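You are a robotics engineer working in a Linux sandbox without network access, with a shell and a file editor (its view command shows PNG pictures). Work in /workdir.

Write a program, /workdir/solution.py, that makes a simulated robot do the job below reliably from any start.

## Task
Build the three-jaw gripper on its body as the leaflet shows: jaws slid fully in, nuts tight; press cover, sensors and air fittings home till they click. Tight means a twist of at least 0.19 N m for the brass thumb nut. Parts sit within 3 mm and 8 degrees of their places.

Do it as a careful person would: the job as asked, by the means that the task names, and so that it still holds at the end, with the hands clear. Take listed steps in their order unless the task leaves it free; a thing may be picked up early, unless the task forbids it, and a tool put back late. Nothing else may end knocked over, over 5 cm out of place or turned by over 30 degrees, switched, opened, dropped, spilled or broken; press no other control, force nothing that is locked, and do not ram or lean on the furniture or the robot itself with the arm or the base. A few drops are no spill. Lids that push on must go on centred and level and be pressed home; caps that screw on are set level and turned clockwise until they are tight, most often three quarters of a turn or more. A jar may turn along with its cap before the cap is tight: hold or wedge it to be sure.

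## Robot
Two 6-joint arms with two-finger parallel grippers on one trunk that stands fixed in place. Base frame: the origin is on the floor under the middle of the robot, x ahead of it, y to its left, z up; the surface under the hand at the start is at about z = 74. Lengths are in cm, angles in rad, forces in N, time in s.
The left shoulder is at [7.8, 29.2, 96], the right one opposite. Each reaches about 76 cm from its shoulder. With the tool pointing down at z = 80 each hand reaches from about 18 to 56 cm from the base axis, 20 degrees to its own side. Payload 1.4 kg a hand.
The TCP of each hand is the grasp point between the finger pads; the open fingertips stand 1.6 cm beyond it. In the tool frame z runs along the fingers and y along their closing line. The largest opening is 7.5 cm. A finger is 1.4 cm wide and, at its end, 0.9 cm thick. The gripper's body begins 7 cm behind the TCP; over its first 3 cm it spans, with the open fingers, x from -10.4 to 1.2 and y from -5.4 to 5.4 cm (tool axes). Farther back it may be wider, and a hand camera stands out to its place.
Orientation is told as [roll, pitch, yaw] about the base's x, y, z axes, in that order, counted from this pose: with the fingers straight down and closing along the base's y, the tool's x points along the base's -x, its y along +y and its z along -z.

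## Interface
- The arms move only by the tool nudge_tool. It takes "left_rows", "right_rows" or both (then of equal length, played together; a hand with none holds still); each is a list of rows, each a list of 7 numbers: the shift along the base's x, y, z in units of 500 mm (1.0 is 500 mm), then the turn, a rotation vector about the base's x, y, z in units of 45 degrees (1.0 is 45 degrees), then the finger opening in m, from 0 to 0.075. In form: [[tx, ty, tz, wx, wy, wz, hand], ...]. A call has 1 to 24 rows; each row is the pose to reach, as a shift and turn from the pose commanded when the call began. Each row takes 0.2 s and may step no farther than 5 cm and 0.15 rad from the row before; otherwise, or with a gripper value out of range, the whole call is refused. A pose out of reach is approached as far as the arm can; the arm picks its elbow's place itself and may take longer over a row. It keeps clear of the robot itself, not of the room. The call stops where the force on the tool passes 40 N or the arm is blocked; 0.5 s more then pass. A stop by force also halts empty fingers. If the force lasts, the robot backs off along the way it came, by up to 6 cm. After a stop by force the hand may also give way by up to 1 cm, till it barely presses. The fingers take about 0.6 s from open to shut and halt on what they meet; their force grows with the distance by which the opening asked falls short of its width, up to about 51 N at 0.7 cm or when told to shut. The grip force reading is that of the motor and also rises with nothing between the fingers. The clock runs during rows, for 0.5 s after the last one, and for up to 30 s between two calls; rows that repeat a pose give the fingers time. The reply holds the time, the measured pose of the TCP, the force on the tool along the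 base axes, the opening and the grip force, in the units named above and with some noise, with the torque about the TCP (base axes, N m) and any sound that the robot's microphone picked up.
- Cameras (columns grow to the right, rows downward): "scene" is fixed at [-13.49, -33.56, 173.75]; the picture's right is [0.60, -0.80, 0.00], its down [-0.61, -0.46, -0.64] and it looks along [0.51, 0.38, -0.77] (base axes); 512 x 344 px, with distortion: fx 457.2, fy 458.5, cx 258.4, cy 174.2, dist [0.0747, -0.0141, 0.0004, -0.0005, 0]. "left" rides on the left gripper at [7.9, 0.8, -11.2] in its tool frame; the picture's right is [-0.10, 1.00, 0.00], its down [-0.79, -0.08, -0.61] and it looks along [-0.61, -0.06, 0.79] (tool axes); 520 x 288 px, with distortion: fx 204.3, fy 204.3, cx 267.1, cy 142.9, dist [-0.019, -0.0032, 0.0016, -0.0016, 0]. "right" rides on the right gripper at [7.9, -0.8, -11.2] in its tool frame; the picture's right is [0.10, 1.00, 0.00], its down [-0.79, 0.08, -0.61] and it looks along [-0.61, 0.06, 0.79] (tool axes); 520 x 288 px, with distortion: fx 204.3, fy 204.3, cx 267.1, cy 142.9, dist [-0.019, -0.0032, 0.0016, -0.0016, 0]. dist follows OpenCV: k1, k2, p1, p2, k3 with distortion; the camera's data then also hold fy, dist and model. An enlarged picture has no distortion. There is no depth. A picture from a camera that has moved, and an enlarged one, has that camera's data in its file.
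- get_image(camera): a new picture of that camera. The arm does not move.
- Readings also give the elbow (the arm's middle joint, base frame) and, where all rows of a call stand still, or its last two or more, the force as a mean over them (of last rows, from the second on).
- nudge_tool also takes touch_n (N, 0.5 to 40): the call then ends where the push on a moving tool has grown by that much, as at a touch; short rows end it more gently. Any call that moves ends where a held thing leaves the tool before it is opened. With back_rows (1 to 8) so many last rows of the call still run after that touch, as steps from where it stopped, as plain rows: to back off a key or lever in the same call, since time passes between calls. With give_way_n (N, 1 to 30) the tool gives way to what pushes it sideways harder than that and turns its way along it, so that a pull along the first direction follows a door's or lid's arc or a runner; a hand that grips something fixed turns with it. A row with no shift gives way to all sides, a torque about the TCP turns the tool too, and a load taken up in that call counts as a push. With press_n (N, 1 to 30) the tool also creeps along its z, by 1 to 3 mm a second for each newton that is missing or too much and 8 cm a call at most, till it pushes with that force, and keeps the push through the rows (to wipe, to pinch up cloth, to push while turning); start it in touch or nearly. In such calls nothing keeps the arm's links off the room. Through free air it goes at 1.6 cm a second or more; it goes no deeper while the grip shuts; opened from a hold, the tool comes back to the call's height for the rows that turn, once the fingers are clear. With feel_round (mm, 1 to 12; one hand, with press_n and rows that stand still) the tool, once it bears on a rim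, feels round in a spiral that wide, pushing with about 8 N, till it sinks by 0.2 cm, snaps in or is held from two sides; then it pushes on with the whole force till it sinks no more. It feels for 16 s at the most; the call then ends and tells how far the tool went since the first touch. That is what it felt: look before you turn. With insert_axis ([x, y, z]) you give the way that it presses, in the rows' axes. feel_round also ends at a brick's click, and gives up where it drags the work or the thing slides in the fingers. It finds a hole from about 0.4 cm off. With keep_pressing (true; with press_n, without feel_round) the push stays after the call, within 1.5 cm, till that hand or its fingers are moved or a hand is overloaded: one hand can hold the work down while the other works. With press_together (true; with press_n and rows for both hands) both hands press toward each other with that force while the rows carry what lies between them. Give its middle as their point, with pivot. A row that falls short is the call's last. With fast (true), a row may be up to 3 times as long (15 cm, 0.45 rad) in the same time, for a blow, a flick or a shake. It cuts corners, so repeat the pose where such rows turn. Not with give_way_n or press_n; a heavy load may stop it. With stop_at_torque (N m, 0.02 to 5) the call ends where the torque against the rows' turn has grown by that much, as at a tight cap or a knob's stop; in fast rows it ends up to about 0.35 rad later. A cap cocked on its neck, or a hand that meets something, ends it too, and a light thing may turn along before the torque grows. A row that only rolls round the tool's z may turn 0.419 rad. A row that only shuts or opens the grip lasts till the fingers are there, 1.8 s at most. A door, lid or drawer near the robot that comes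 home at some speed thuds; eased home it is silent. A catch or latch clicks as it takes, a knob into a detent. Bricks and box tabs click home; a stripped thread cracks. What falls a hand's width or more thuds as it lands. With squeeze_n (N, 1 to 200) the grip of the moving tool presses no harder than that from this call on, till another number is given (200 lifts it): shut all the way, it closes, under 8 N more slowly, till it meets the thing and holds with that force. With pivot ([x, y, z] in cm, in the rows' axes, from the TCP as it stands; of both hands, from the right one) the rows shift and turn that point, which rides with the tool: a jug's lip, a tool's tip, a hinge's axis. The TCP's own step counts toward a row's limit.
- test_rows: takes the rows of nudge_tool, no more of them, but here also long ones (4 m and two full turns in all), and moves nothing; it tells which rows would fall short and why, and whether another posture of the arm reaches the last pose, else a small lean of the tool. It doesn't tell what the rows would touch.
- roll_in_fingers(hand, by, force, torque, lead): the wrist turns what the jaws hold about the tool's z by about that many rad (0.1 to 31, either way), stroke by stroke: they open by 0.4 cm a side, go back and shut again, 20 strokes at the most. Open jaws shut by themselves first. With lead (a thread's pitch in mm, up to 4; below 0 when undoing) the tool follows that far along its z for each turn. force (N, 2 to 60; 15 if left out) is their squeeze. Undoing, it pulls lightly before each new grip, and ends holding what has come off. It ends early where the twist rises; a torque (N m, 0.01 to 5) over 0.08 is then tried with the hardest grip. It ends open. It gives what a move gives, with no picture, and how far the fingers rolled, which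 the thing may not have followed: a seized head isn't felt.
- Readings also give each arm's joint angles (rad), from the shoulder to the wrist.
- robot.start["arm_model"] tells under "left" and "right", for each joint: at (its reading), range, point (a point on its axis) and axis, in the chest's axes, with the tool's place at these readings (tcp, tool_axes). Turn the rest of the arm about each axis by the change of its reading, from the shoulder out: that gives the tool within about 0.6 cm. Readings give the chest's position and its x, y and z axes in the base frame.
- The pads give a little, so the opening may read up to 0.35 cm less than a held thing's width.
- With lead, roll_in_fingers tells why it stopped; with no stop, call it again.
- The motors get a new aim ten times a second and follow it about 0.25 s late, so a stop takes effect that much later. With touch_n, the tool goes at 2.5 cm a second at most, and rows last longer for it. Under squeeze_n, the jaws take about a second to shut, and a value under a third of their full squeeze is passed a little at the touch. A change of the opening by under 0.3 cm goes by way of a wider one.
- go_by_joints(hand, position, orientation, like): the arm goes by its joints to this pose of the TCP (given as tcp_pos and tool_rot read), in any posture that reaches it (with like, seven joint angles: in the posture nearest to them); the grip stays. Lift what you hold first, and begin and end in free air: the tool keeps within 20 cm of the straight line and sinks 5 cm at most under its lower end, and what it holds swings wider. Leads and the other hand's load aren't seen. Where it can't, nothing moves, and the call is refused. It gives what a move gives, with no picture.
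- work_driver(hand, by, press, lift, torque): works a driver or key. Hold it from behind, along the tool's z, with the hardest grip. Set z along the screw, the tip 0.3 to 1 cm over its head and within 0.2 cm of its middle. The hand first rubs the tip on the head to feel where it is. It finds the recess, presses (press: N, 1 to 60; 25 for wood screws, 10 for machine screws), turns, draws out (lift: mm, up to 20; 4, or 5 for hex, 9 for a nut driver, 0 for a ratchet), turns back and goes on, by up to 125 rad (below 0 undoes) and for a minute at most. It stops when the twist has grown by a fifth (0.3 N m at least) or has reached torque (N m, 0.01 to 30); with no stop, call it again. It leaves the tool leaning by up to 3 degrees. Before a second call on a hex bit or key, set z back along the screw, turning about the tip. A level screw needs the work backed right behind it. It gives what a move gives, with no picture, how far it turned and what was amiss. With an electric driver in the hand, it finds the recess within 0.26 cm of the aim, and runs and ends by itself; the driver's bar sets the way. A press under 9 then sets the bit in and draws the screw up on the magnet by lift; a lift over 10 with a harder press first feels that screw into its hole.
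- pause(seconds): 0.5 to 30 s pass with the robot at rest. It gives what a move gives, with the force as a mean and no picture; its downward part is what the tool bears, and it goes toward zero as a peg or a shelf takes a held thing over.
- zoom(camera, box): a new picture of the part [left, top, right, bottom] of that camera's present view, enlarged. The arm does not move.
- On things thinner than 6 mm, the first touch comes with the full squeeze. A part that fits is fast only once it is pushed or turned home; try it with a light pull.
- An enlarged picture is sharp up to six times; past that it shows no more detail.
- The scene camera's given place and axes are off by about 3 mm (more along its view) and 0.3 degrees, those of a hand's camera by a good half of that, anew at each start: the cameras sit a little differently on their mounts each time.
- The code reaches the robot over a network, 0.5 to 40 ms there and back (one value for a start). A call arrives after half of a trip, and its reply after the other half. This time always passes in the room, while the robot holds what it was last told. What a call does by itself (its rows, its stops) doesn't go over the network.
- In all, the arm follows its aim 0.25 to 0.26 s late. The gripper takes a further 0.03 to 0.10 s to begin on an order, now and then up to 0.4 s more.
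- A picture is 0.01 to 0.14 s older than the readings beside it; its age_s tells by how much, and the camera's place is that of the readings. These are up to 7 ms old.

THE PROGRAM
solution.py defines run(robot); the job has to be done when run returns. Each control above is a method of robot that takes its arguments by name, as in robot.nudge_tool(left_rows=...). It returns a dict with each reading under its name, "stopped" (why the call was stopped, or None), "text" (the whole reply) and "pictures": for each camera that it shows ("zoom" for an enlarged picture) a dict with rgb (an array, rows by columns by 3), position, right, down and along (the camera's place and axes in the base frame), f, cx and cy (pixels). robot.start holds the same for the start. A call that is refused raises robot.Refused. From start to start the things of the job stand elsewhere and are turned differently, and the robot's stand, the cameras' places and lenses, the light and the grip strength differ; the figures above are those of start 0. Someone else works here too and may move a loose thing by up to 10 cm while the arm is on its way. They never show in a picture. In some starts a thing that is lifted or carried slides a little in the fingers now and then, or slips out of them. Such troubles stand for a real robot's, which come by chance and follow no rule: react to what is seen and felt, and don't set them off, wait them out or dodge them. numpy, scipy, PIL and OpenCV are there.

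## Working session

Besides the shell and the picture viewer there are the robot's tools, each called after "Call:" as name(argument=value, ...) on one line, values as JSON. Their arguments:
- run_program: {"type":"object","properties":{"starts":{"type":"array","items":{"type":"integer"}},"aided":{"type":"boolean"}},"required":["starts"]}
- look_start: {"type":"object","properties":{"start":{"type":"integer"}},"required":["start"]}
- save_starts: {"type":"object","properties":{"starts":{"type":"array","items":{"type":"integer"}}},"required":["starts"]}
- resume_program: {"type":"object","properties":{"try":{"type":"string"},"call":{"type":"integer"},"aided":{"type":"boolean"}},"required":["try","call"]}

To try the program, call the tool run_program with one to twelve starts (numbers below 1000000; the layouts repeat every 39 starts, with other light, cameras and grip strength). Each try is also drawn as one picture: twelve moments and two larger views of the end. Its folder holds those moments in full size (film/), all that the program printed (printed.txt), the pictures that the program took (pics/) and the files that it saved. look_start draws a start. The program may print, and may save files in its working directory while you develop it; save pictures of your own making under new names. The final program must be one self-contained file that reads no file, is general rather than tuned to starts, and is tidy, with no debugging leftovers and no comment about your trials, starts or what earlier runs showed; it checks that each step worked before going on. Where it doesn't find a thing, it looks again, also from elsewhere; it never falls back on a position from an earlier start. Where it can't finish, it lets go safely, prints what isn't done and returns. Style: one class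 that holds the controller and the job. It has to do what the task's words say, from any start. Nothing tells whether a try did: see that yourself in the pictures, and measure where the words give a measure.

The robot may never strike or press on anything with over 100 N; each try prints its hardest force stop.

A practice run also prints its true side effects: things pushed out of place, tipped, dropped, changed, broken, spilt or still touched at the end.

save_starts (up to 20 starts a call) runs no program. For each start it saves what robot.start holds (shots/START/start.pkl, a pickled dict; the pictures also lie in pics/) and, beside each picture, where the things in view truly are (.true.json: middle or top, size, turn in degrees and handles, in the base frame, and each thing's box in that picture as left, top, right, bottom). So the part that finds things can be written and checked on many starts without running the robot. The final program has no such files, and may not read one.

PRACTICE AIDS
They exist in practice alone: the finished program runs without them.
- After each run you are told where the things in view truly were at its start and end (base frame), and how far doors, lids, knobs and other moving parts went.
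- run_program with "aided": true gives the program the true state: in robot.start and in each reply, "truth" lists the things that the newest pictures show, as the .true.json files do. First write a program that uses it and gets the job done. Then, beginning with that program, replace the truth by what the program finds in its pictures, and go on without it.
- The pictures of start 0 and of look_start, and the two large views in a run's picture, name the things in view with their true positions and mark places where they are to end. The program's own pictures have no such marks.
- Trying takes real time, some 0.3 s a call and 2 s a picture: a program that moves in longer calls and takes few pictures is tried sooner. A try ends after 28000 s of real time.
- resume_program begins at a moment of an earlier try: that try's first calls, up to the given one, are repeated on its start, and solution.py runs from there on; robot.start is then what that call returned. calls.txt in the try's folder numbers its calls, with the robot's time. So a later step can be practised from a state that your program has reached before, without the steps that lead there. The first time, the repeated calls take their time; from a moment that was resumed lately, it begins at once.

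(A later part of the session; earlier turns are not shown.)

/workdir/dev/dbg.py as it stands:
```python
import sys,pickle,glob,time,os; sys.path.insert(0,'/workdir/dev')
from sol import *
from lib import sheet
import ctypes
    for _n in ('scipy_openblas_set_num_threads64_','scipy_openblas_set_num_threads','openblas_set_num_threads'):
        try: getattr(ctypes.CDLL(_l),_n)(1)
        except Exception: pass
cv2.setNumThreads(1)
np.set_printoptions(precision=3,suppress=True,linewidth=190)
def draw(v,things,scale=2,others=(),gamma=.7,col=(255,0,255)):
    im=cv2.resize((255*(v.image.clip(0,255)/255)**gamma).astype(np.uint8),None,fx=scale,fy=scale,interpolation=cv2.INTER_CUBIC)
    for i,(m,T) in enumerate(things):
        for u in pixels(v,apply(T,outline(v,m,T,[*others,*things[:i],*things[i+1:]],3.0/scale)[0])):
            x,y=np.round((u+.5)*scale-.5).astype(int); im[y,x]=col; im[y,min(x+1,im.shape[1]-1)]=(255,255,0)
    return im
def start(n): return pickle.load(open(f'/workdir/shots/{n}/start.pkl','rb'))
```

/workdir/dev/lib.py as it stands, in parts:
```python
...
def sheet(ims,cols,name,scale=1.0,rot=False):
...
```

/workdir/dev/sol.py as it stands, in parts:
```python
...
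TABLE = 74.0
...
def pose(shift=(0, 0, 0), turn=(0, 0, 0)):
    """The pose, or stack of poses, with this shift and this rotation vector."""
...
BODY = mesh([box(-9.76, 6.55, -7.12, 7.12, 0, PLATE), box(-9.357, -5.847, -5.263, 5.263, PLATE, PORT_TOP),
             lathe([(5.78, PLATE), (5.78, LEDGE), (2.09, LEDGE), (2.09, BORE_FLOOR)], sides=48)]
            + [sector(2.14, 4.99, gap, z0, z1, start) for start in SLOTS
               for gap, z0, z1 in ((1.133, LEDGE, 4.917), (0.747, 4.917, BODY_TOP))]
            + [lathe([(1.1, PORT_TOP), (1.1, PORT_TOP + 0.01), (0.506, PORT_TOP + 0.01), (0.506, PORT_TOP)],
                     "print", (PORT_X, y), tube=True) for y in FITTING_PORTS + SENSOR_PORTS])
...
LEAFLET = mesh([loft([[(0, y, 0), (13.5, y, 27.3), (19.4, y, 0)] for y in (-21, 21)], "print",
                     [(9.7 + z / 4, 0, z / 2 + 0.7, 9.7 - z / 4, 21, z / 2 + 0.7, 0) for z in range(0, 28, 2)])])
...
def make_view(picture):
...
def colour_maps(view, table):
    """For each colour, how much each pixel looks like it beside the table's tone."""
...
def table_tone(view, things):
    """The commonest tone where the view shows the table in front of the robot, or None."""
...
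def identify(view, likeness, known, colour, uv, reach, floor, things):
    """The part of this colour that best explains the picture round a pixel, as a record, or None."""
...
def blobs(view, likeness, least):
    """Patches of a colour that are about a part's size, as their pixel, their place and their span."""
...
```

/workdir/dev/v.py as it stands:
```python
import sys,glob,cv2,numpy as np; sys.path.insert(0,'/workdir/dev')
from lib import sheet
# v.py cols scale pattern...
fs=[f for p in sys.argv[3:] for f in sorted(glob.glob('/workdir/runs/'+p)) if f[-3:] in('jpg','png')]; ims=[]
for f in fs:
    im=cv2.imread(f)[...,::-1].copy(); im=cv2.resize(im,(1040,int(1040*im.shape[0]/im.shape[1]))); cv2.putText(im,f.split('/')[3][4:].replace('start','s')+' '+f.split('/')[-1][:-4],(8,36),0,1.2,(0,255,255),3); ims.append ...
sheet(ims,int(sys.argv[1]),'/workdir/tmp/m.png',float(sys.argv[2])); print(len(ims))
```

View /workdir/tmp/m.png

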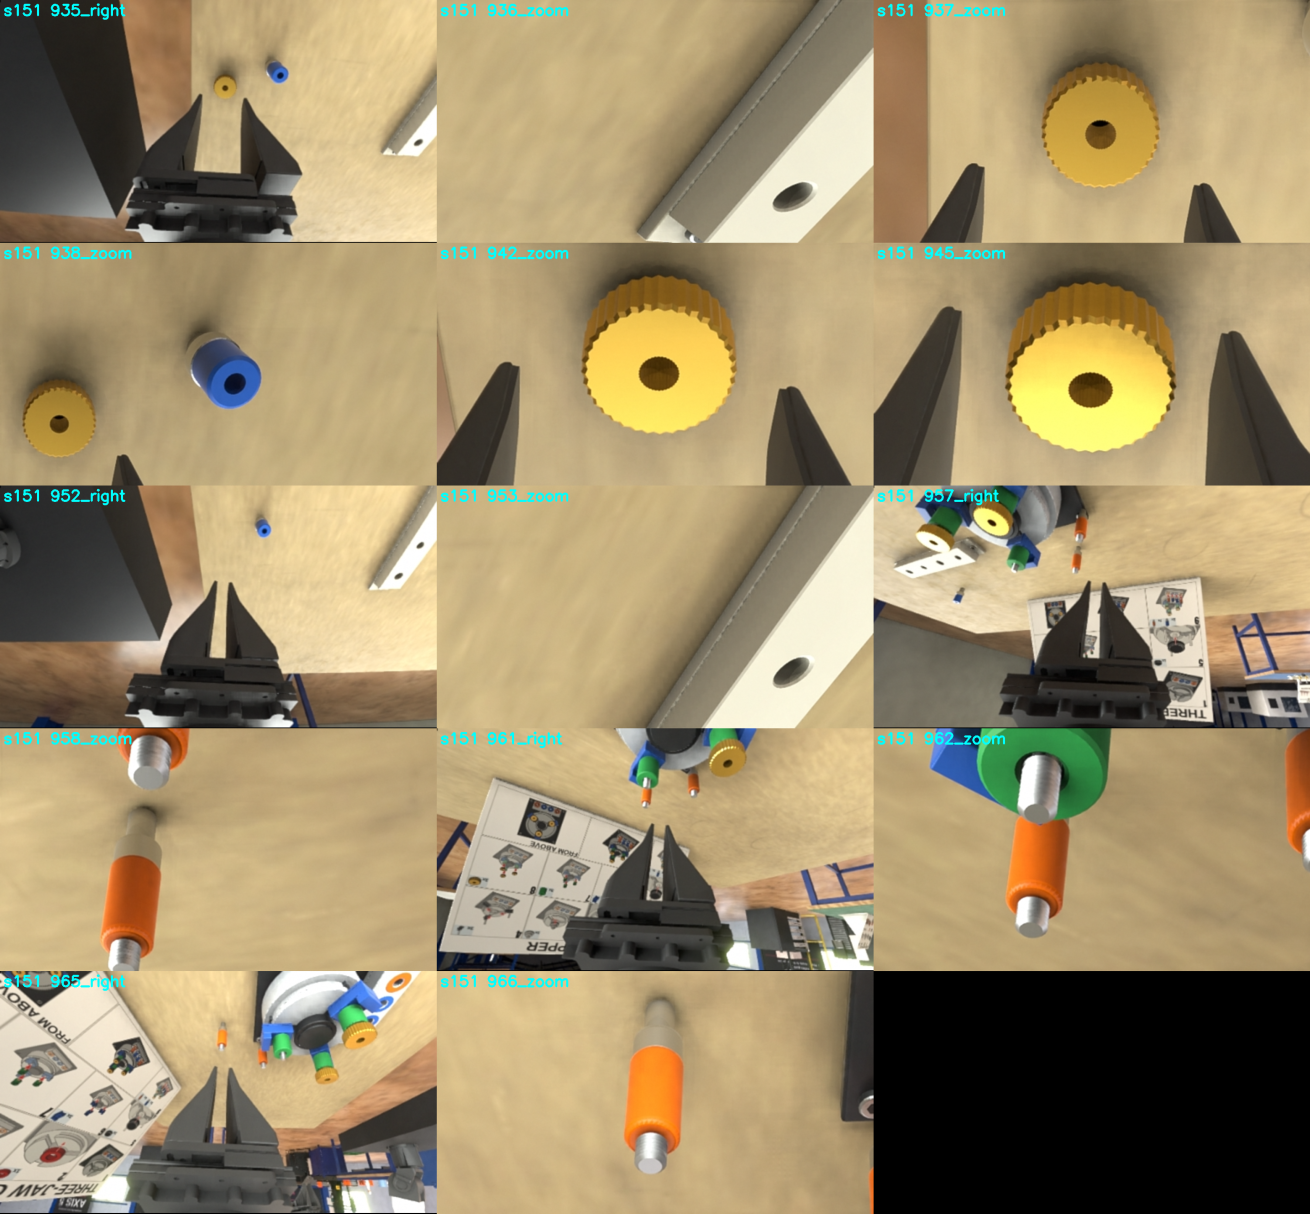

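```bash
cd /workdir; python3 dev/v.py 4 0.32 '045_start151/pics/96[7-9]_*' '045_start151/pics/97[0-9]_*' '045_start151/pics/98[0-9]_*' '045_start151/pics/99[0-9]_*' '045_start151/pics/100[0-9]_*' '045_start151/pics/101[0-9]_*' '045_start151/pics/102[0-9]_*'
```

```text
33
```

View /workdir/tmp/m.png

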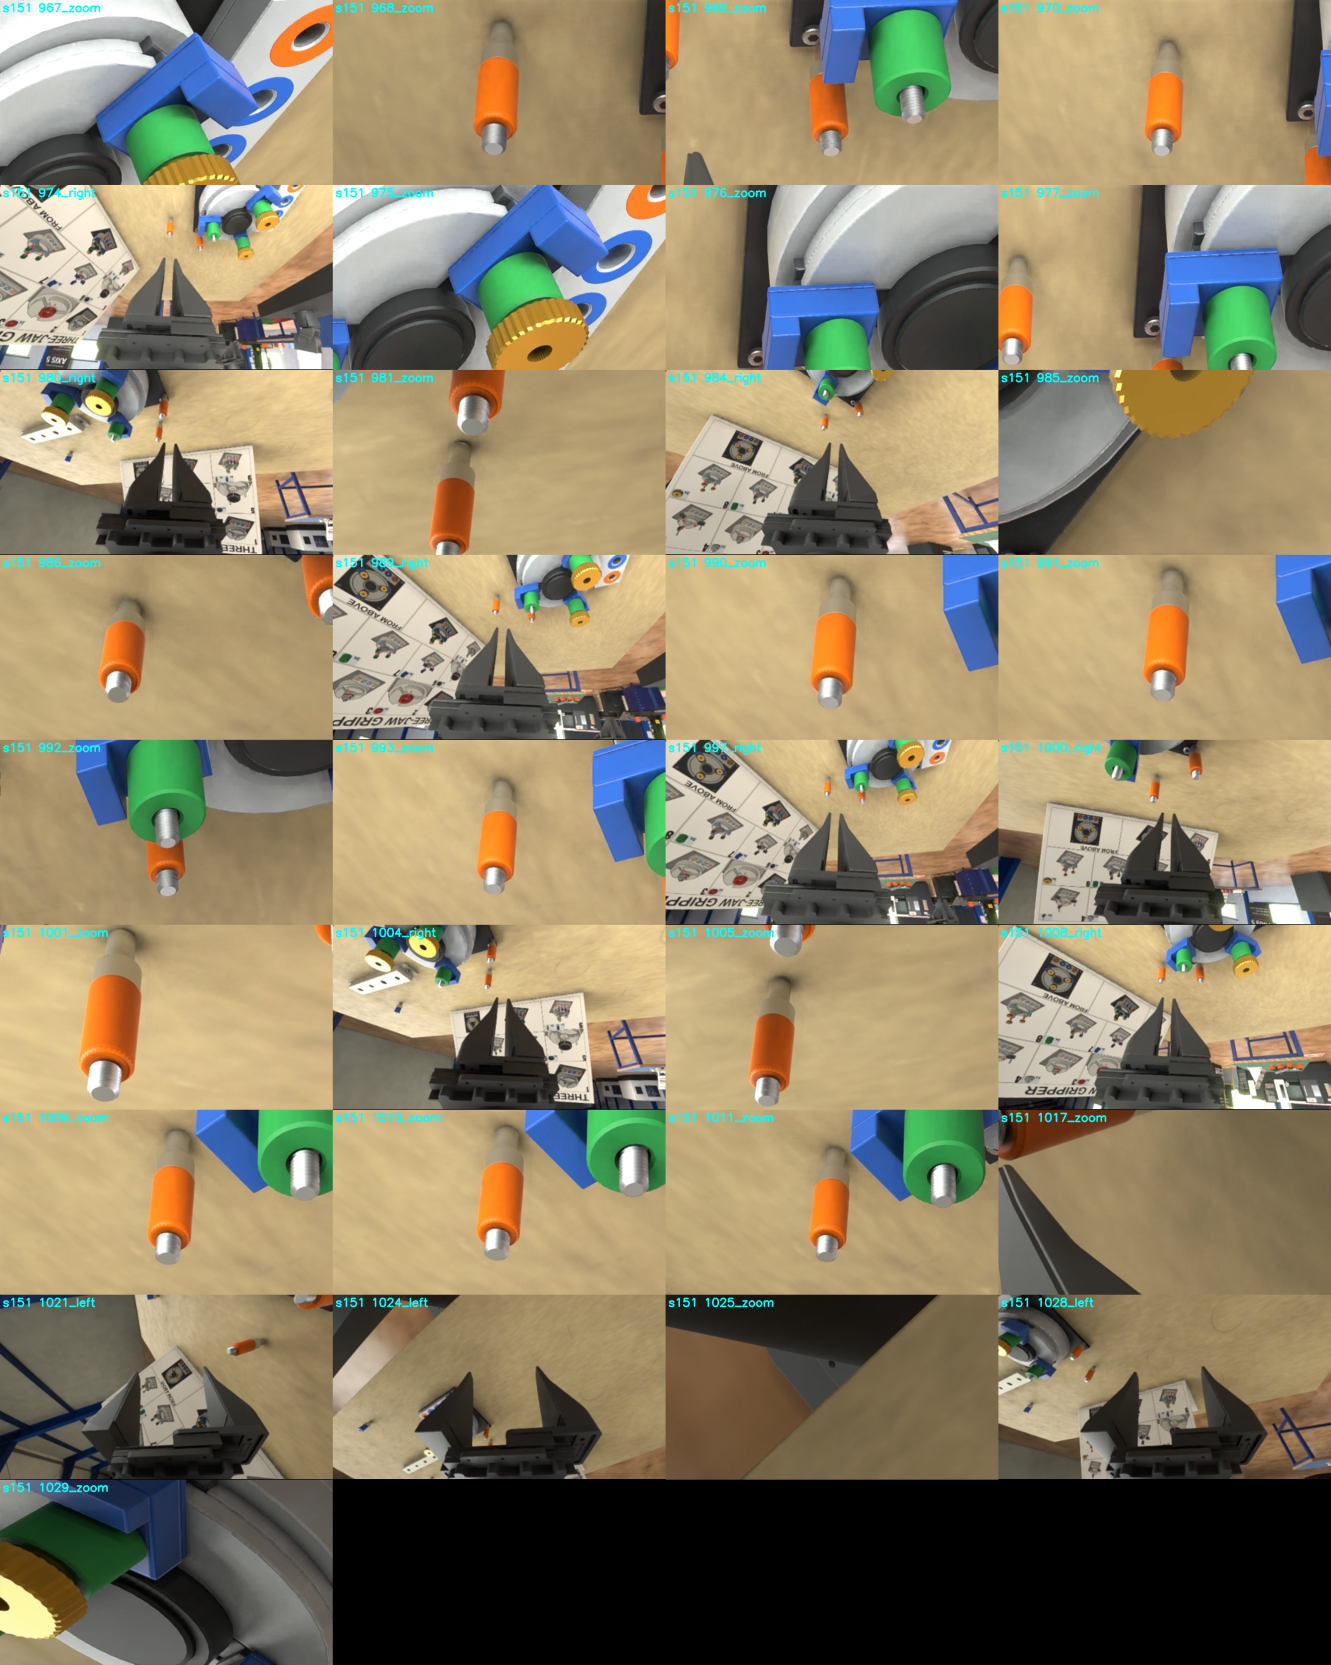

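```bash
cd /workdir; grep -n "def tones" -A48 src/c_vision.py; cat dev/lib.py | head -50; cat tmp/ed.py
```

```text
227:def tones(view):
228-    """Red and blue against green, and the brightness, all as logarithms."""
229-    red, green, blue = np.moveaxis(np.log(np.maximum(cv2.GaussianBlur(view.image, (0, 0), 0.7), 0) + 8), -1, 0)
230-    return np.stack([red - green, blue - green, green], -1)
231-
232-
233-def colour_maps(view, table):
234-    """For each colour, how much each pixel looks like it beside the table's tone."""
235-    tone = tones(view) - table
236-    maps = {}
237-    for name, tint in TINTS:
238-        share = tone[..., :2] @ tint / np.dot(tint, tint)
239-        aside = np.abs(tone[..., :2] @ (tint[1], -tint[0])) / np.dot(tint, tint) / (0.04 + 0.2 * np.abs(share))
240-        maps[name] = np.maximum(np.clip(share / 0.25 - 1.1, 0, 1) * np.clip(2 - aside, 0, 1), maps.get(name, 0))
241-    cool = tone[..., 1] - 0.3 * tone[..., 0] + 0.15 * np.clip(-tone[..., 2] - 0.7, 0, 0.7)
242-    maps["grey"] = (np.clip(cool / 0.08 - 1, 0, 1) * np.clip(4 - cool / 0.14, 0, 1)
243-                    * np.clip(3 - np.abs(tone[..., 0] + 0.08) / 0.07, 0, 1))
244-    return {name: m.astype(np.float32) for name, m in maps.items()}
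245-
246-
import numpy as np, cv2, pickle, time
from scipy.spatial.transform import Rotation as Rot
R0=np.diag([-1.,1,-1])
def rpy2R(r): return Rot.from_euler('xyz',r).as_matrix()@R0
def R2rpy(R): return Rot.from_matrix(R@R0).as_euler('xyz')
class Dev:
    def __init__(s,robot):
        s.r=robot; s.last=robot.start; s.log=[]; s.w={'left':.075,'right':.075}; s.n=0
    def pose(s,h): return np.array(s.last[h+'_tcp_pos']), rpy2R(s.last[h+'_tool_rot'])
    def upd(s,r):
        if 'left_tcp_pos' in r: s.last=r
        return r
    def rel(s,h,d,w=(0,0,0),width=None,n=None,**kw):
        d=np.array(d,float); w=np.array(w,float)
        if width is not None: s.w[h]=width
        N=n or max(1,int(np.ceil(max(np.linalg.norm(d)/4.0,np.linalg.norm(w)/0.14))))
        done=0
        while done<N:
            k=min(24,N-done)
            rows=[list(d*(i+1)/N/50)+list(w*(i+1)/N/(np.pi/4))+[s.w[h]] for i in range(k)]
            r=s.upd(s.r.nudge_tool(**{h+'_rows':rows},**kw)); done+=k
            if r['stopped']: print('STOP',r['stopped']); break
        return r
    def go(s,h,p,rpy=(0,0,0),it=1,**kw):
        R=rpy2R(rpy)
        for i in range(it):
            p0,Rc=s.pose(h)
            r=s.rel(h,np.array(p)-p0,Rot.from_matrix(R@Rc.T).as_rotvec(),**kw)
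        return r
    def pic(s,cam,box=None,tag=''):
        r=s.r.get_image(camera=cam) if box is None else s.r.zoom(camera=cam,box=[int(b) for b in box])
        p=dict(list(r['pictures'].values())[0]); p['cam']=cam; p['tag']=tag; p['box']=box
        p['state']={k:v for k,v in s.last.items() if k not in('pictures','text','truth')}
        p['truth']=r.get('truth')
        s.log.append(p); return p
    def save(s,name='log.pkl'):
        pickle.dump({'start':s.r.start,'pics':s.log},open(name,'wb'))
def proj(p,X):
    X=np.atleast_2d(X)-p['position']
    z=X@p['along']
    return np.stack([p['cx']+p['f']*(X@p['right'])/z,p['cy']+p.get('fy',p['f'])*(X@p['down'])/z],-1)
def sheet(ims,cols,name,scale=1.0,rot=False):
    h=max(i.shape[0] for i in ims); w=max(i.shape[1] for i in ims)
    rows=(len(ims)+cols-1)//cols
    m=np.zeros((rows*h,cols*w,3),np.uint8)
    for k,i in enumerate(ims):
        if rot: i=i[::-1,::-1]
        m[k//cols*h:k//cols*h+i.shape[0],k%cols*w:k%cols*w+i.shape[1]]=i
    if scale!=1: m=cv2.resize(m,None,fx=scale,fy=scale,interpolation=cv2.INTER_AREA if scale<1 else cv2.INTER_CUBIC)
    cv2.imwrite(name,m[...,::-1])
def sub(f,a,b,n=1):
    s=open(f).read(); assert s.count(a)>=1,(f,a[:60]); assert n==0 or s.count(a)==n,(f,a[:60],s.count(a)); open(f,'w').write(s.replace(a,b))
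def cut(f,a,b,new):
    s=open(f).read(); i=s.index(a); j=s.index(b,i) if b else len(s); open(f,'w').write(s[:i]+new+s[j:])
A,B,C,D,E,F,G,H=['/workdir/src/'+x for x in 'a_geom.py b_parts.py c_vision.py d_detect.py e_robot.py f_map.py g_skills.py h_job.py'.split()]
```

```bash
cd /workdir; sed -n 1,60p src/c_vision.py; sed -n 215,227p src/c_vision.py; cat dev/main.py; cat runs/045_start151/pics/965_right.json
```

```text
# --------------------------------------------------------------------------------------------------- vision
# A view has a camera pose T, a matrix K and an image. Things are pairs of a shape and its pose in the room.

TINTS = (("red", (1.0, 0.15)), ("orange", (0.58, -0.6)), ("orange", (0.52, -0.2)), ("brass", (0.14, -0.58)),
         ("green", (-0.95, -0.35)), ("blue", (-0.55, 0.85)))
FIELD = np.array([(1, 0, 2.0), (-1, 0, 2.0), (0, 1, 2.0), (0, -1, 2.0)])


def make_view(picture):
    K = np.array([[picture["f"], 0, picture["cx"]], [0, picture.get("fy", picture["f"]), picture["cy"]], [0, 0, 1.0]])
    rgb = np.ascontiguousarray(picture["rgb"])
    if "dist" in picture:
        maps = cv2.initUndistortRectifyMap(K, np.array(picture["dist"], float), None, K, rgb.shape[1::-1], cv2.CV_32F)
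        rgb = cv2.remap(rgb, *maps, cv2.INTER_CUBIC, borderMode=cv2.BORDER_REPLICATE)
    axes = Rotation.from_matrix(np.array([picture["right"], picture["down"], picture["along"]]).T)
    return Rec(T=pose(picture["position"], axes.as_rotvec()), K=K, image=rgb.astype(np.float32),
               size=np.array(rgb.shape[1::-1]), covers=[])


def pixels(view, points):
    local = apply(inv(view.T), points)
    return local[..., :2] / np.maximum(local[..., 2:], 0.5) * view.K[(0, 1), (0, 1)] + view.K[:2, 2]


def inside(view, uv, margin=0):
    return ((uv >= margin) & (uv <= view.size - 1 - margin)).all(-1)


def ground(view, uv, height):
    """Where the ray through a pixel meets this height."""
    ray = (uv - view.K[:2, 2]) / view.K[(0, 1), (0, 1)] @ view.T[:3, :2].T + view.T[:3, 2]
    return view.T[:3, 3] + ray * (height - view.T[2, 3]) / np.minimum(ray[..., 2:], -1e-3)


def facing(view, shape, T):
    eye = apply(inv(T), view.T[:3, 3])
    return (shape.normals * (eye - shape.points[shape.faces[:, 0]])).sum(1) > 0


def hidden(view, points, things):
    """Which of the points lie behind one of the things."""
    camera, out = inv(view.T), np.zeros(len(points), bool)
    if not len(points):
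        return out
    local = apply(camera, points)
    rays, slopes = unit(local), local[:, :2] / np.maximum(local[:, 2:], 0.5)
    local, low, high = (local - 0.04 * rays).astype(np.float32), slopes.min(0), slopes.max(0)
    for shape, T in things:
        middle = apply(camera @ T, shape.middle)
        near = np.flatnonzero(middle @ middle - (rays @ middle) ** 2 < shape.radius ** 2)
        if len(near):
            corners = apply(camera @ T, shape.points)[shape.faces[facing(view, shape, T)]]
            xy, z = corners[..., :2], corners[..., 2:]
            beside = ((xy < low * z).all(1) | (xy > high * z).all(1)).any(1) | (z > local[:, 2].max()).all((1, 2))
            corners = corners[~beside]
            weights = inv(corners[np.abs(np.linalg.det(corners)) > 1e-7]).astype(np.float32)
            a, b, c = [local[near] @ weights[:, :, k].T for k in range(3)]
            out[near] |= ((a > 0) & (b > 0) & (c > 0) & (a + b + c > 1)).any(1)
    return out

        far = norm(apply(to_camera, shape.centres[shown]), axis=1) - 6 * (shape.colours[shown] == "print")
        for k in shown[np.argsort(-far)]:
            polygon = corners[k] if whole[k] else project(clipped(triangles[k]))
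            if len(polygon):
                cv2.fillConvexPoly(mask, polygon, values[k], shift=3)
    return mask


def grown(mask, by):
    return cv2.dilate(mask, cv2.getStructuringElement(cv2.MORPH_ELLIPSE, (2 * int(by) + 1,) * 2))


def tones(view):
import sys; sys.path.insert(0,'/workdir/dev')
from harness import *
def run(robot):
    s=Dbg(robot)
    try: s.work()
    except Exception: traceback.print_exc(file=sys.stdout)
    s.close()
{"position": [52.34, -24.84, 96.27], "right": [-0.9858, 0.0981, -0.1362], "down": [-0.0803, 0.4368, 0.8959], "along": [0.1474, 0.8942, -0.4228], "f": 204.3, "cx": 267.1, "cy": 142.9, "fy": 204.3, "dist": [-0.019, -0.0032, 0.0016, -0.0016, 0], "model": "radial", "age_s": 0.023}
```

```bash
cd /workdir; cat > tmp/ph.py <<'E'
import sys,json,cv2,numpy as np,glob
sys.path.insert(0,'/workdir/dev')
from sol import *
from lib import sheet
def load(f):
    d=json.load(open(f[:-3]+'json')); d['rgb']=cv2.imread(f)[...,::-1]; return make_view(d)
ims=[]
for whole,zooms in ((957,[958]),(965,[966,968,969,970]),(989,[990,991,993]),(1008,[1009,1010,1011])):
    v=load(glob.glob(f'runs/045_start151/pics/{whole}_*.png')[0]); tone=table_tone(v,[(BODY,pose((44,-10,74))),(LEAFLET,pose((66,-10,74)))])
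    print(tone)
    for z in zooms[:2]:
        v=load(f'runs/045_start151/pics/{z}_zoom.png'); m=colour_maps(v,tone)
        ims+= [v.image.astype(np.uint8), (np.dstack([m['orange'],m['brass'],m['grey']])*255).astype(np.uint8)]
        for uv,place,span in blobs(v,m['brass'],0.6):
            k=np.ones_like(m['brass'])
            p=identify(v,m['brass'],k,'brass',uv,0.3*span,lambda p:TABLE,[])
            print(z,place,span,p and (p.rest,p.score,p.T[:3,3]))
sheet(ims,4,'tmp/m.png',0.6)
E
python3 tmp/ph.py
```

```text
[ 0.12903166 -0.30111647  5.2883615 ]
[ 0.13058424 -0.3057561   5.2881136 ]
966 [57.93935505 -2.16944739 75.2       ] 2.742494726747786 (1, 0.11365869374025124, array([58.77935765, -2.02965862, 75.02341368]))
968 [57.90906294 -2.17445119 75.2       ] 2.6883498891517332 (1, 0.042743434790538326, array([58.63583486, -2.6969559 , 75.58767563]))
[ 0.12749624 -0.30310154  5.274038  ]
990 [59.53844439 -1.78882789 75.2       ] 2.888804679551512 (1, 0.12239238599542958, array([60.00952653, -2.29458875, 75.43020172]))
991 [59.54002435 -1.78411977 75.2       ] 2.8634249437270185 (1, 0.12126089963343366, array([60.04592592, -2.23614948, 75.37640289]))
[ 0.12662935 -0.304811    5.2994275 ]
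1009 [60.80619977 -2.19945902 75.2       ] 2.9832395409392682 (1, 0.0902558900480714, array([59.65299566, -1.84652468, 75.48273725]))
1010 [60.82327292 -2.19766968 75.2       ] 3.015570395853367 (1, 0.0924633085697134, array([59.6079437 , -1.88644278, 75.51156114]))
```

View /workdir/tmp/m.png

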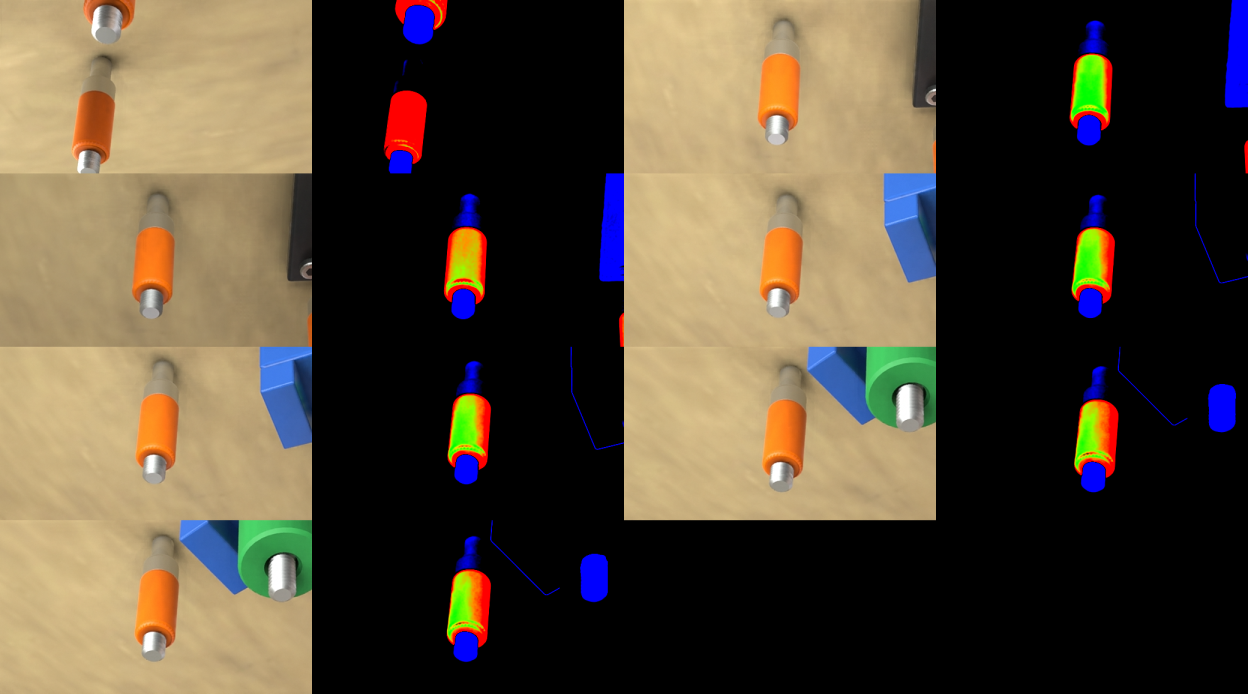

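```bash
cd /workdir; for s in 120 154 127 124; do echo "== $s"; cat runs/045_start$s/printed.txt; tail -1 runs/045_start$s/calls.txt; done; sed -n 60,200p src/c_vision.py
```

```text
== 120
Trouble: the right arm was stopped: stopped in row 2 (right hand): the arm was blocked (hand on something outside); the commanded pose is now the measured one.
The gripper is built.
1258 1746.2 s go_by_joints
== 154
Trouble: the block does not go in.
The gripper is built.
1355 1926.2 s go_by_joints
== 127
Trouble: the block is held so that it cannot be put in.
Trouble: the block does not go in.
The gripper is built.
1579 2290.2 s go_by_joints
== 124
Trouble: the jaw has been moved.
Trouble: the jaw does not enter its slot.
The gripper is built.
1340 1874.9 s go_by_joints


def outline(view, shape, T, others=(), step=4.0, creases=True):
    """Points along the shape's edges that the view shows, with the edges' normals in the picture."""
    front = facing(view, shape, T)[shape.sides]
    edges = shape.edges[(front[:, 0] != front[:, 1]) | (shape.crease & front.all(1) & creases)]
    edges = edges[(apply(inv(view.T) @ T, shape.points)[edges, 2] > 1).all(1)]
    along = np.diff(pixels(view, apply(T, shape.points))[edges], axis=1)[:, 0]
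    lengths = np.minimum(norm(along, axis=1), 1500)
    marks = np.arange(step / 2, lengths.sum(), step)
    k = np.searchsorted(np.cumsum(lengths), marks)
    rest = ((np.cumsum(lengths)[k] - marks) / lengths[k])[:, None]
    points = shape.points[edges[k, 0]] * rest + shape.points[edges[k, 1]] * (1 - rest)
    shown = inside(view, pixels(view, apply(T, points)), 3)
    shown[shown] = ~hidden(view, apply(T, points[shown]), [(shape, T), *view.covers, *others])
    return points[shown], unit(along[k[shown]])[:, ::-1] * (-1, 1)


def nearest_edges(view, uv, normals, reach):
    """How far along each normal the picture has an edge, and how clear that is."""
    steps = np.arange(-reach - 1, reach + 1.01, 0.5)
    profile = 0
    for aside in (-1.5, 0, 1.5):
        at = ((uv + aside * normals[:, ::-1] * (1, -1))[:, None] + steps[:, None] * normals[:, None]).astype(np.float32)
        profile = profile + cv2.remap(view.image, at[..., 0], at[..., 1], cv2.INTER_CUBIC,
                                      borderMode=cv2.BORDER_REPLICATE) / 3
    slope = norm(profile[:, 2:] - profile[:, :-2], axis=2)
    slope *= np.sqrt(120 / (10 + np.clip(profile.mean((1, 2)), 20, 110)))[:, None]
    steps, before, peak, after = steps[2:-2], slope[:, :-2], slope[:, 1:-1], slope[:, 2:]
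    score = ((peak >= before) & (peak > after)) * peak / (peak + 25) * np.exp(-0.5 * (steps / (0.6 * reach)) ** 2)
    best = np.arange(len(uv)), score.argmax(1)
    before, peak, after, found = before[best], peak[best], after[best], score[best] > 0
    offset = steps[best[1]] + 0.25 * (before - after) / np.minimum(before - 2 * peak + after, -1e-6)
    return offset * found, peak ** 2 / (peak ** 2 + 10 ** 2) * found


def track(view, shape, T, sigma, others=(), reaches=(8, 5, 3, 2), step=4.0, prior=None, creases=True):
    """Fits the shape's edges to the picture. Sigma tells how far it may shift and turn from the prior pose.

    Returns the pose and the share of its edges that the picture bears out."""
    prior, stiffness = T if prior is None else prior, np.diag(np.array(sigma, float) ** -2)
    focal, support = view.K[(0, 1), (0, 1)], 0.0
    for reach in reaches:
        points, normals = outline(view, shape, T, others, step, creases)
        if len(points) < 10:
            return T, 0.0
        uv = pixels(view, apply(T, points))
        offset, clear = nearest_edges(view, uv, normals, reach)
        aim, scale = uv + offset[:, None] * normals, max(0.3 * reach, 0.5)
        for _ in range(4):
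            to_camera = inv(view.T) @ T
            uv = pixels(view, apply(T, points))
            miss = ((aim - uv) * normals).sum(1)
            slope = np.c_[normals * focal, -(normals * (uv - view.K[:2, 2])).sum(1)] / apply(to_camera, points)[:, 2:]
            slope = slope @ to_camera[:3, :3]
            J = np.c_[slope, np.cross(points, slope)]
            weighted = J.T * clear / (1 + (miss / scale) ** 2) ** 2 / (4 * scale ** 2)
            change = np.linalg.solve(weighted @ J + stiffness, weighted @ miss - stiffness @ twist(inv(prior) @ T))
            T = T @ pose(change[:3], change[3:])
        support = float((clear * (np.abs(miss) < 1)).mean())
    return T, support


def polish(view, shape, T, sigma, others=(), prior=None):
    """Fits again from poses nearer, farther and turned, as far as sigma allows, and keeps the best fit."""
    ray = T[:3, :3].T @ unit(apply(T, shape.middle) - view.T[:3, 3])
    best = track(view, shape, T, sigma, others, (4, 3, 2), 3, prior)
    for size in (1.0, 0.5):
        turn = size * np.minimum(sigma[3:], 0.12) * (np.array(sigma[3:]) > 0.045)
        changes = [pose(size * min(np.abs(ray) @ sigma[:3], 0.35) * ray), pose(turn=turn)][:1 + turn.any()]
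        for change in (C for change in changes for C in (change, inv(change))):
            middle = pose(shape.middle)
            fit = track(view, shape, best[0] @ middle @ change @ inv(middle), sigma, others, (5, 3, 2, 2), 3, prior)
            best = max(best, fit, key=lambda f: f[1])
    return best


def edge_maps(view, shrink):
    """The edge strength of the shrunk picture for eight directions of the normal."""
    image = cv2.resize(view.image, None, fx=1 / shrink, fy=1 / shrink, interpolation=cv2.INTER_AREA)
    image = cv2.GaussianBlur(image, (0, 0), 0.7)
    gx, gy = [cv2.Sobel(image, cv2.CV_32F, *order, scale=0.25) for order in ((1, 0), (0, 1))]
    xx, xy, yy = (gx * gx).sum(2), (gx * gy).sum(2), (gy * gy).sum(2)
    strength, angle = (xx + yy) / (xx + yy + 15 ** 2), np.arctan2(2 * xy, xx - yy) / 2
    return np.array([strength * np.cos(angle - k * np.pi / 8) ** 8 for k in range(8)], np.float32)


def direction_bins(normals):
    return np.round(np.arctan2(normals[:, 1], normals[:, 0]) / (np.pi / 8)).astype(int) % 8


def shifted(view, T, point, shift):
    """The pose moved square to the view, so that a point of it moves by this many pixels."""
    local = apply(inv(view.T) @ T, point)
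    return pose(view.T[:3, :2] @ (shift * local[2] / view.K[(0, 1), (0, 1)])) @ T


def slide(view, shape, guesses, reach, others=(), shrink=2, keep=3):
    """The guessed poses that match the picture best once they are slid over it, best first."""
    margin = int(reach / shrink)
    maps = np.pad(edge_maps(view, shrink), ((0, 0), (margin, margin + 1), (margin, margin + 1)), constant_values=0.08)
    found = []
    for T in guesses:
        points, normals = outline(view, shape, T, others, 2.5 * shrink)
        if len(points) >= 10:
            x, y = np.round((pixels(view, apply(T, points)) + 0.5) / shrink - 0.5).astype(int).T
            match = sum(maps[k, j:j + 2 * margin + 1, i:i + 2 * margin + 1]
                        for k, i, j in zip(direction_bins(normals), x, y)) / (len(points) + 10)
            _, best, _, at = cv2.minMaxLoc(match)
            found.append((best, shifted(view, T, points.mean(0), (np.array(at) - margin) * shrink)))
    return [T for _, T in sorted(found, key=lambda f: -f[0])[:keep]]


def sweep(view, shape, xs, ys, yaws, others=(), keep=4):
    """The upright poses on the table at which the shape's edges match the picture best."""
    maps, found = edge_maps(view, 2), []
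    for x in np.array_split(xs, 2):
        for y in np.array_split(ys, 3):
            places = np.stack(np.meshgrid(x, y, [TABLE]), -1).reshape(-1, 3)
            for yaw in yaws:
                points, normals = outline(view, shape, pose(places.mean(0), yaw * UP), others, 4)
                if len(points) >= 30:
                    some = slice(None, None, len(points) // 150 + 1)
                    uv = pixels(view, places[:, None] + apply(about(2, yaw), points[some]))
                    i, j = np.moveaxis(np.clip(uv // 2, 0, view.size // 2 - 1).astype(int), -1, 0)
                    match = np.where(inside(view, uv), maps[direction_bins(normals[some]), j, i], 0.1).mean(1)
                    found.append((match.max(), pose(places[match.argmax()], yaw * UP)))
    return [T for _, T in sorted(found, key=lambda f: -f[0])[:keep]]


def clipped(polygon):
    """The part of a polygon, in a camera's frame, that lies in front of the camera."""
    for side in FIELD:
        kept = []
        for a, b in zip(polygon, np.roll(polygon, -1, 0)):
            u, v = a @ side, b @ side
            kept += [a] * int(u > 0) + [a + (b - a) * u / (u - v + 1e-12)] * int(u * v < 0)
        polygon = np.reshape(kept, (-1, 3))
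    return polygon
```

```bash
cd /workdir; python3 - <<'E'
L=[l.split() for l in open('runs/045_start120/calls.txt')]
for k,l in enumerate(L):
    if l[3]=='get_image' and L[k-1][3]=='nudge_tool': print(' | '.join(' '.join((x[0],x[1],x[3][:5])) for x in L[k-7:k+2]))
E
cat dev/harness.py | head -80; cat dev/offline.py | head -40
```

```text
import sys; sys.path.insert(0,'/workdir/dev')
from dbg import *
import sol,traceback
class Counting:
    def __init__(s,r): s._r=r; s.n=0; s.start=r.start; s.Refused=r.Refused
    def __getattr__(s,k):
        f=getattr(s._r,k)
        def g(**kw):
            s.n+=1; r=f(**kw); s.last=(k,kw); return r
        return g
class Dbg(Assembly):
    def __init__(s,robot):
        os.makedirs('v',exist_ok=True); s.k=0; s.f=open('log.txt','w',buffering=1); s.moves=[]; s.t0=time.time(); c=Counting(robot); c.start={**c.start,'pictures':c.start['pictures'] if len(c.start.get('pictures',{}))==3 else start(0)['pictures']}; super().__init__(c)
    def log(s,*a): print(f"[{s.robot.n} {s.reply.get('t',0):.0f}s]",*[np.round(x,3) if isinstance(x,(np.ndarray,float)) else x for x in a],file=s.f)
    def show(s,view,tag,things,*a):
        things=[t for t in things if t[1] is not None]; s.k+=1; name=f'v/{s.k:03d}_{tag}'
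        cv2.imwrite(name+'.jpg',draw(view,things,1.0 if 0 else 2)[...,::-1],[1,88]); s.log(name,*a)
        d=dict(view.__dict__); d['image']=cv2.imencode('.png',view.image.astype(np.uint8))[1]; d['covers']=[(-2*m.points[0,1],T) for m,T in view.covers[:1]]
        pickle.dump((d,[T for _,T in things],dict(body=s.body,leaflet=s.leaflet,built=[(p.kind.name,p.T) for p in s.built])),open(name+'.pkl','wb'))
    def play(s,arm,joints,**kw):
        q0=arm.q
        try: super().play(arm,joints,**kw)
        finally:
            s.moves.append((arm.hand,q0,np.array(joints),arm.q,arm.force,arm.torque,s.robot.n))
            if s.reply.get('heard'): s.log('HEARD',s.reply['heard'])
    def recover(s,t):
        if not isinstance(t,Trouble): s.log('TROUBLE BUG',''.join(traceback.format_exception(t))[-900:])
        super().recover(t)
    def checkpoint(s,tag):
        K={k.name:k for k in KINDS}; d={k:v for k,v in s.__dict__.items() if k not in('robot','f','moves','t0','reply')}
        pickle.dump(d,open(f'cp_{tag}.pkl','wb')); s.log('CHECKPOINT',tag)
    def restore(s,f):
        K={k.name:k for k in KINDS}; d=pickle.load(open(glob.glob('/workdir/runs/'+f)[0],'rb')); rep=s.reply; s.__dict__.update(d)
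        s.loose=[Rec(**p.__dict__) for p in s.loose]; s.built=[Rec(**p.__dict__) for p in s.built]
        for p in s.loose+s.built+[a.held for a in s.arms if a.held]: p.kind=K[p.kind.name]
        for p in s.built:
            if hasattr(p,'goal'): p.goal=Rec(**p.goal.__dict__); p.goal.kind=p.kind
        if hasattr(s,'g'): s.g=Rec(**s.g.__dict__); s.g.kind=K[s.g.kind.name]
        for a in s.arms: a.__dict__.setdefault('load',np.zeros(6)); a.__dict__.setdefault('shunned',[])
        s.note(rep)
    def close(s):
        pickle.dump((s.moves,[(a.sights,a.mount,a.offsets) for a in s.arms],s.body),open('moves.pkl','wb')); print('real',round(time.time()-s.t0),'cpu',round(time.process_time()))
def loadview(f):
    d,Ts,w=pickle.load(open(f,'rb')); d['image']=cv2.imdecode(d['image'],1).astype(np.float32); d['covers']=[(fingers(round(x,2)),T) for x,T in d['covers']]; return Rec(**d),Ts,Rec(**w)
from bench import *
bodies=pickle.load(open('/workdir/tmp/bodies.pkl','rb'))
class Fake:
    Refused=Exception
    def __init__(s,n): s.start=start(n)
def world(n):
    s=Assembly(Fake(n)); b=np.array(bodies[n]); s.body=pose((*b[:2],TABLE),b[5]*UP); s.leaflet=pose((b[0]+21,b[1],TABLE))
    for th in truth(n):
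        kind=[k for k in KINDS if k.name in th['name'].split()][0]
        rest=kind.rests[int(th['tilt']>20)]; T=about(2,np.radians(th['yaw']-90*(th['tilt']>20)))@rest
        c=np.array(th['centre']); T=pose((*(c-apply(T,kind.shape.middle))[:2],th['foot_top_z'][0]))@T
        s.loose.append(Rec(kind=kind,T=T))
    s.mark_field(); return s
def desc(p): return f"{p.arm.hand[0]}{p.cost:.1f}/{np.degrees(np.arcsin(-p.take[2,0])):.0f}"+('*' if p.goal.seat is None else '')
if __name__=='__main__':
  for n in map(int,sys.argv[1:]):
    s=world(n); t0=time.process_time(); steps=s.steps(); out=[f'{n}: body {s.body[0,3]:.0f},{s.body[1,3]:.0f} n={len(s.loose)}']
    for goals in steps:
        kind=goals[0].kind; o=[]
        for _ in range(4):
            part=next((p for p in s.loose if s.shut_in(p,steps) or distance(apply(np.concatenate([g.way for g in goals]),kind.shape.points),[(p.kind.shape,p.T)]).min()<1.8),None)
            if not part: break
            p=s.plan([part],s.spots(part.kind,part.kind.rests[:2],part)); o.append('ROOM-'+part.kind.name+(desc(p) if p else 'NONE'))
            if p: part.T=p.goal.T
            else: break
        todo=list(goals)
        for _ in range(12):
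            parts=[p for p in s.loose if p.kind is kind]
            if not todo: break
            if not parts:
                g=todo.pop(); s.built.append(Rec(kind=kind,T=s.body@g.seat,goal=g)); o.append('?'); continue
            p=s.plan(parts,todo)
            if p is None:
                o.append('NONE'+str(np.round(parts[0].T[:3,3]))); s.loose.remove(parts[0]); continue
            o.append(desc(p))
            if p.goal.seat is None: p.part.T=p.goal.T
            else:
                s.loose.remove(p.part); todo.remove(p.goal); s.built.append(Rec(kind=kind,T=s.body@p.goal.seat,goal=p.goal))
                if kind is NUT: o.append('('+'|'.join(str(len(s.stroke(a,s.built[-1]))) for a in s.arms)+')')
        out.append(kind.name[:3].upper()+' '+' '.join(o))
```

View /workdir/runs/045_start120/film.png

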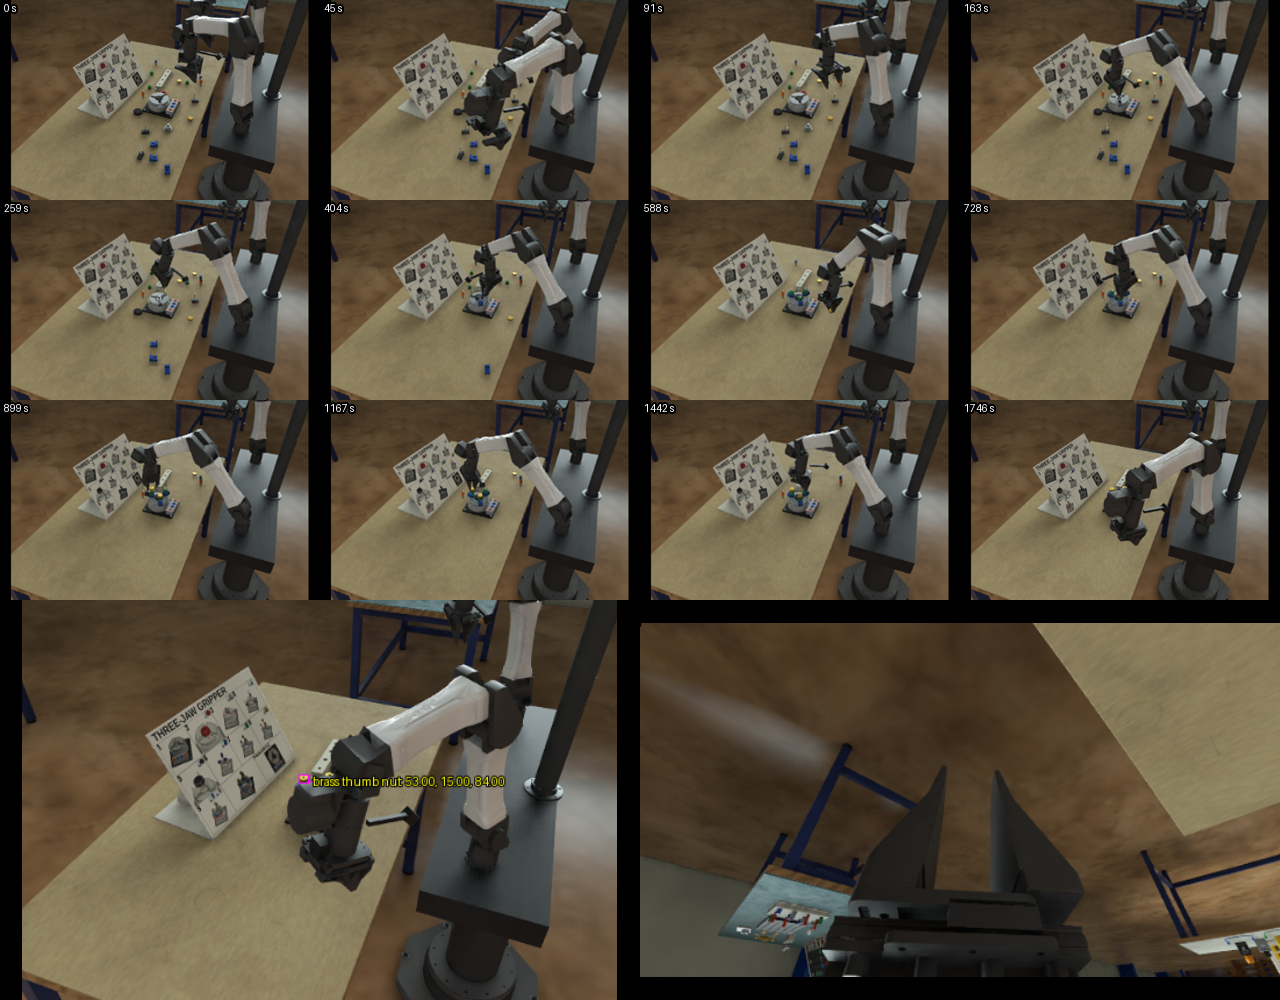

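```bash
cd /workdir; python3 - <<'E'
import json,glob,os,numpy as np
fs=sorted(glob.glob('runs/045_start120/pics/*.json'), key=lambda f:int(os.path.basename(f).split('_')[0]))
print(' '.join(os.path.basename(f)[:-5] for f in fs if 'right' in f))
L=[l.split() for l in open('runs/045_start120/calls.txt')]
s=''.join({'nudge_tool':'n','go_by_joints':'j','get_image':'I','zoom':'z','test_rows':'T'}[l[3]] for l in L)
for k in range(0,len(s),100): print(k+1,L[k][1],s[k:k+100])
E
```

```text
000_right 034_right 035_right 051_right 055_right 072_right 079_right 083_right 090_right 094_right 097_right 518_right 960_right 1180_right 1210_right
1 2.9 njnjInjIInjzznjznjznjzInjnjIInjzznjznjznjzInjIzzzzzzzzzzzzznjIzzznjIznjIzzznjInjInjIzzznjnjIzzznjIzz
101 98.3 njIzzznjInjIzznnjIznTnznnznnznjzznzznnnnnznnjIznTnznnznnznjzznzznnnnnnnznnjIznTnznnznnznjzznzznnnznn
201 206.8 nnnnznnjIzznTnznnznnznjzznzznnnnnznnnnnnznnjIzznTnznnznnznjzznzznnnnznnnnnnznnjIznTnznnznnznjzznzznn
301 330.7 nnnnznnjIznTnznnznnznjzznzznnnnnnnznnjIznTnznnznnznjzznzznnnnnnnznnjIzzznTnznnznnznjzznzznnnnnnnnnnn
401 452.5 nnznnjIzznTnznnnznnznjzznzznnnnnnnznnjIznTnznnnnznnznjzznzznnnnnnznnjnjIznjTnznnznnznjzznzznnnnnnznn
501 574.9 jnjIznTnznnznnznjzznzznzznnnnznnjznnnnnnnnnznnnnnnnnnznnnnnnnnnznnnnnnnnnznnnnnnnnnnznnnnnnnnnznnnnn
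601 769.1 nnnnnnnnnnnnnnznnnnnnnnnnnnnnnnnnnznnnnnnnnnnnnnnnnnnnznnnnnnnnnnnnnnnnnznnjIznTnznnznnznjzznzznzznn
701 898.6 nnznjznnnnnnnnnnznnnnnnnnznnnnnnnnznnnnnnnnznnnnnnnnznnnnnnnnznnnnnnnnnnnnnnnznnnnnnnnnnnnnnnznnnnnn
801 1086.7 nnnnnnnnnznnnnnnnnnnnnnnnznnnnnnnnnnnnnnnnnznnnnnnnnnnnnnnnnznnnnnnnnnnnnnnnznnnnnnnnnnnnnnznnjnjIzz
901 1232.2 njTnznnznnznjzznzznzznnnnznjnjznnnnnnnnnnznnnnnnnnnznnnnnnnnnznnnnnnnnnznnnnnnnnnznnnnnnnnnznnnnnnnn
1001 1427.4 nnnnnnnnnnnznnnnnnnnnnnnnnnnnnnznnnnnnnnnnnnnnnnnnnznnnnnnnnnnnnnnnnnnnnnznnjIzzzznTnznnnznnznjzznzz
1101 1558.5 nnnnnnnznnjnjIznTnznnznnznjzznzznnnnnnnnnjIznnnnnnnjnjIznTnznnznnznjzznzznnnnnnnznnjIznTnznnnznnznjz
1201 1675.8 znzznnnnnnnnnnnznnjIznTnznnznnznjzznzznnnnnnnnznjznjznjznj
```

```bash
cd /workdir; python3 dev/v.py 3 0.42 '045_start120/pics/118[0-9]_*' '045_start120/pics/119[0-9]_*' '045_start120/pics/120[0-9]_*' '045_start120/pics/121[0-2]_*'; sed -n 1125,1150p runs/045_start120/calls.txt | awk '{printf "%s %s %s | ", $1,$2,substr($4,1,5)}'
```

```text
11
1125 1584.2 zoom | 1126 1589.8 nudge | 1127 1590.5 go_by | 1128 1590.5 zoom | 1129 1591.0 zoom | 1130 1594.2 nudge | 1131 1594.2 zoom | 1132 1594.7 zoom | 1133 1596.9 nudge | 1134 1599.5 nudge | 1135 1600.6 nudge | 1136 1601.3 nudge | 1137 1602.3 nudge | 1138 1603.7 nudge | 1139 1604.5 nudge | 1140 1606.2 nudge | 1141 1609.7 nudge | 1142 1610.4 go_by | 1143 1610.4 get_i | 1144 1610.5 zoom | 1145 1614.2 nudge | 1146 1615.5 nudge | 1147 1616.3 nudge | 1148 1617.2 nudge | 1149 1618.7 nudge | 1150 1620.0 nudge | 
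```

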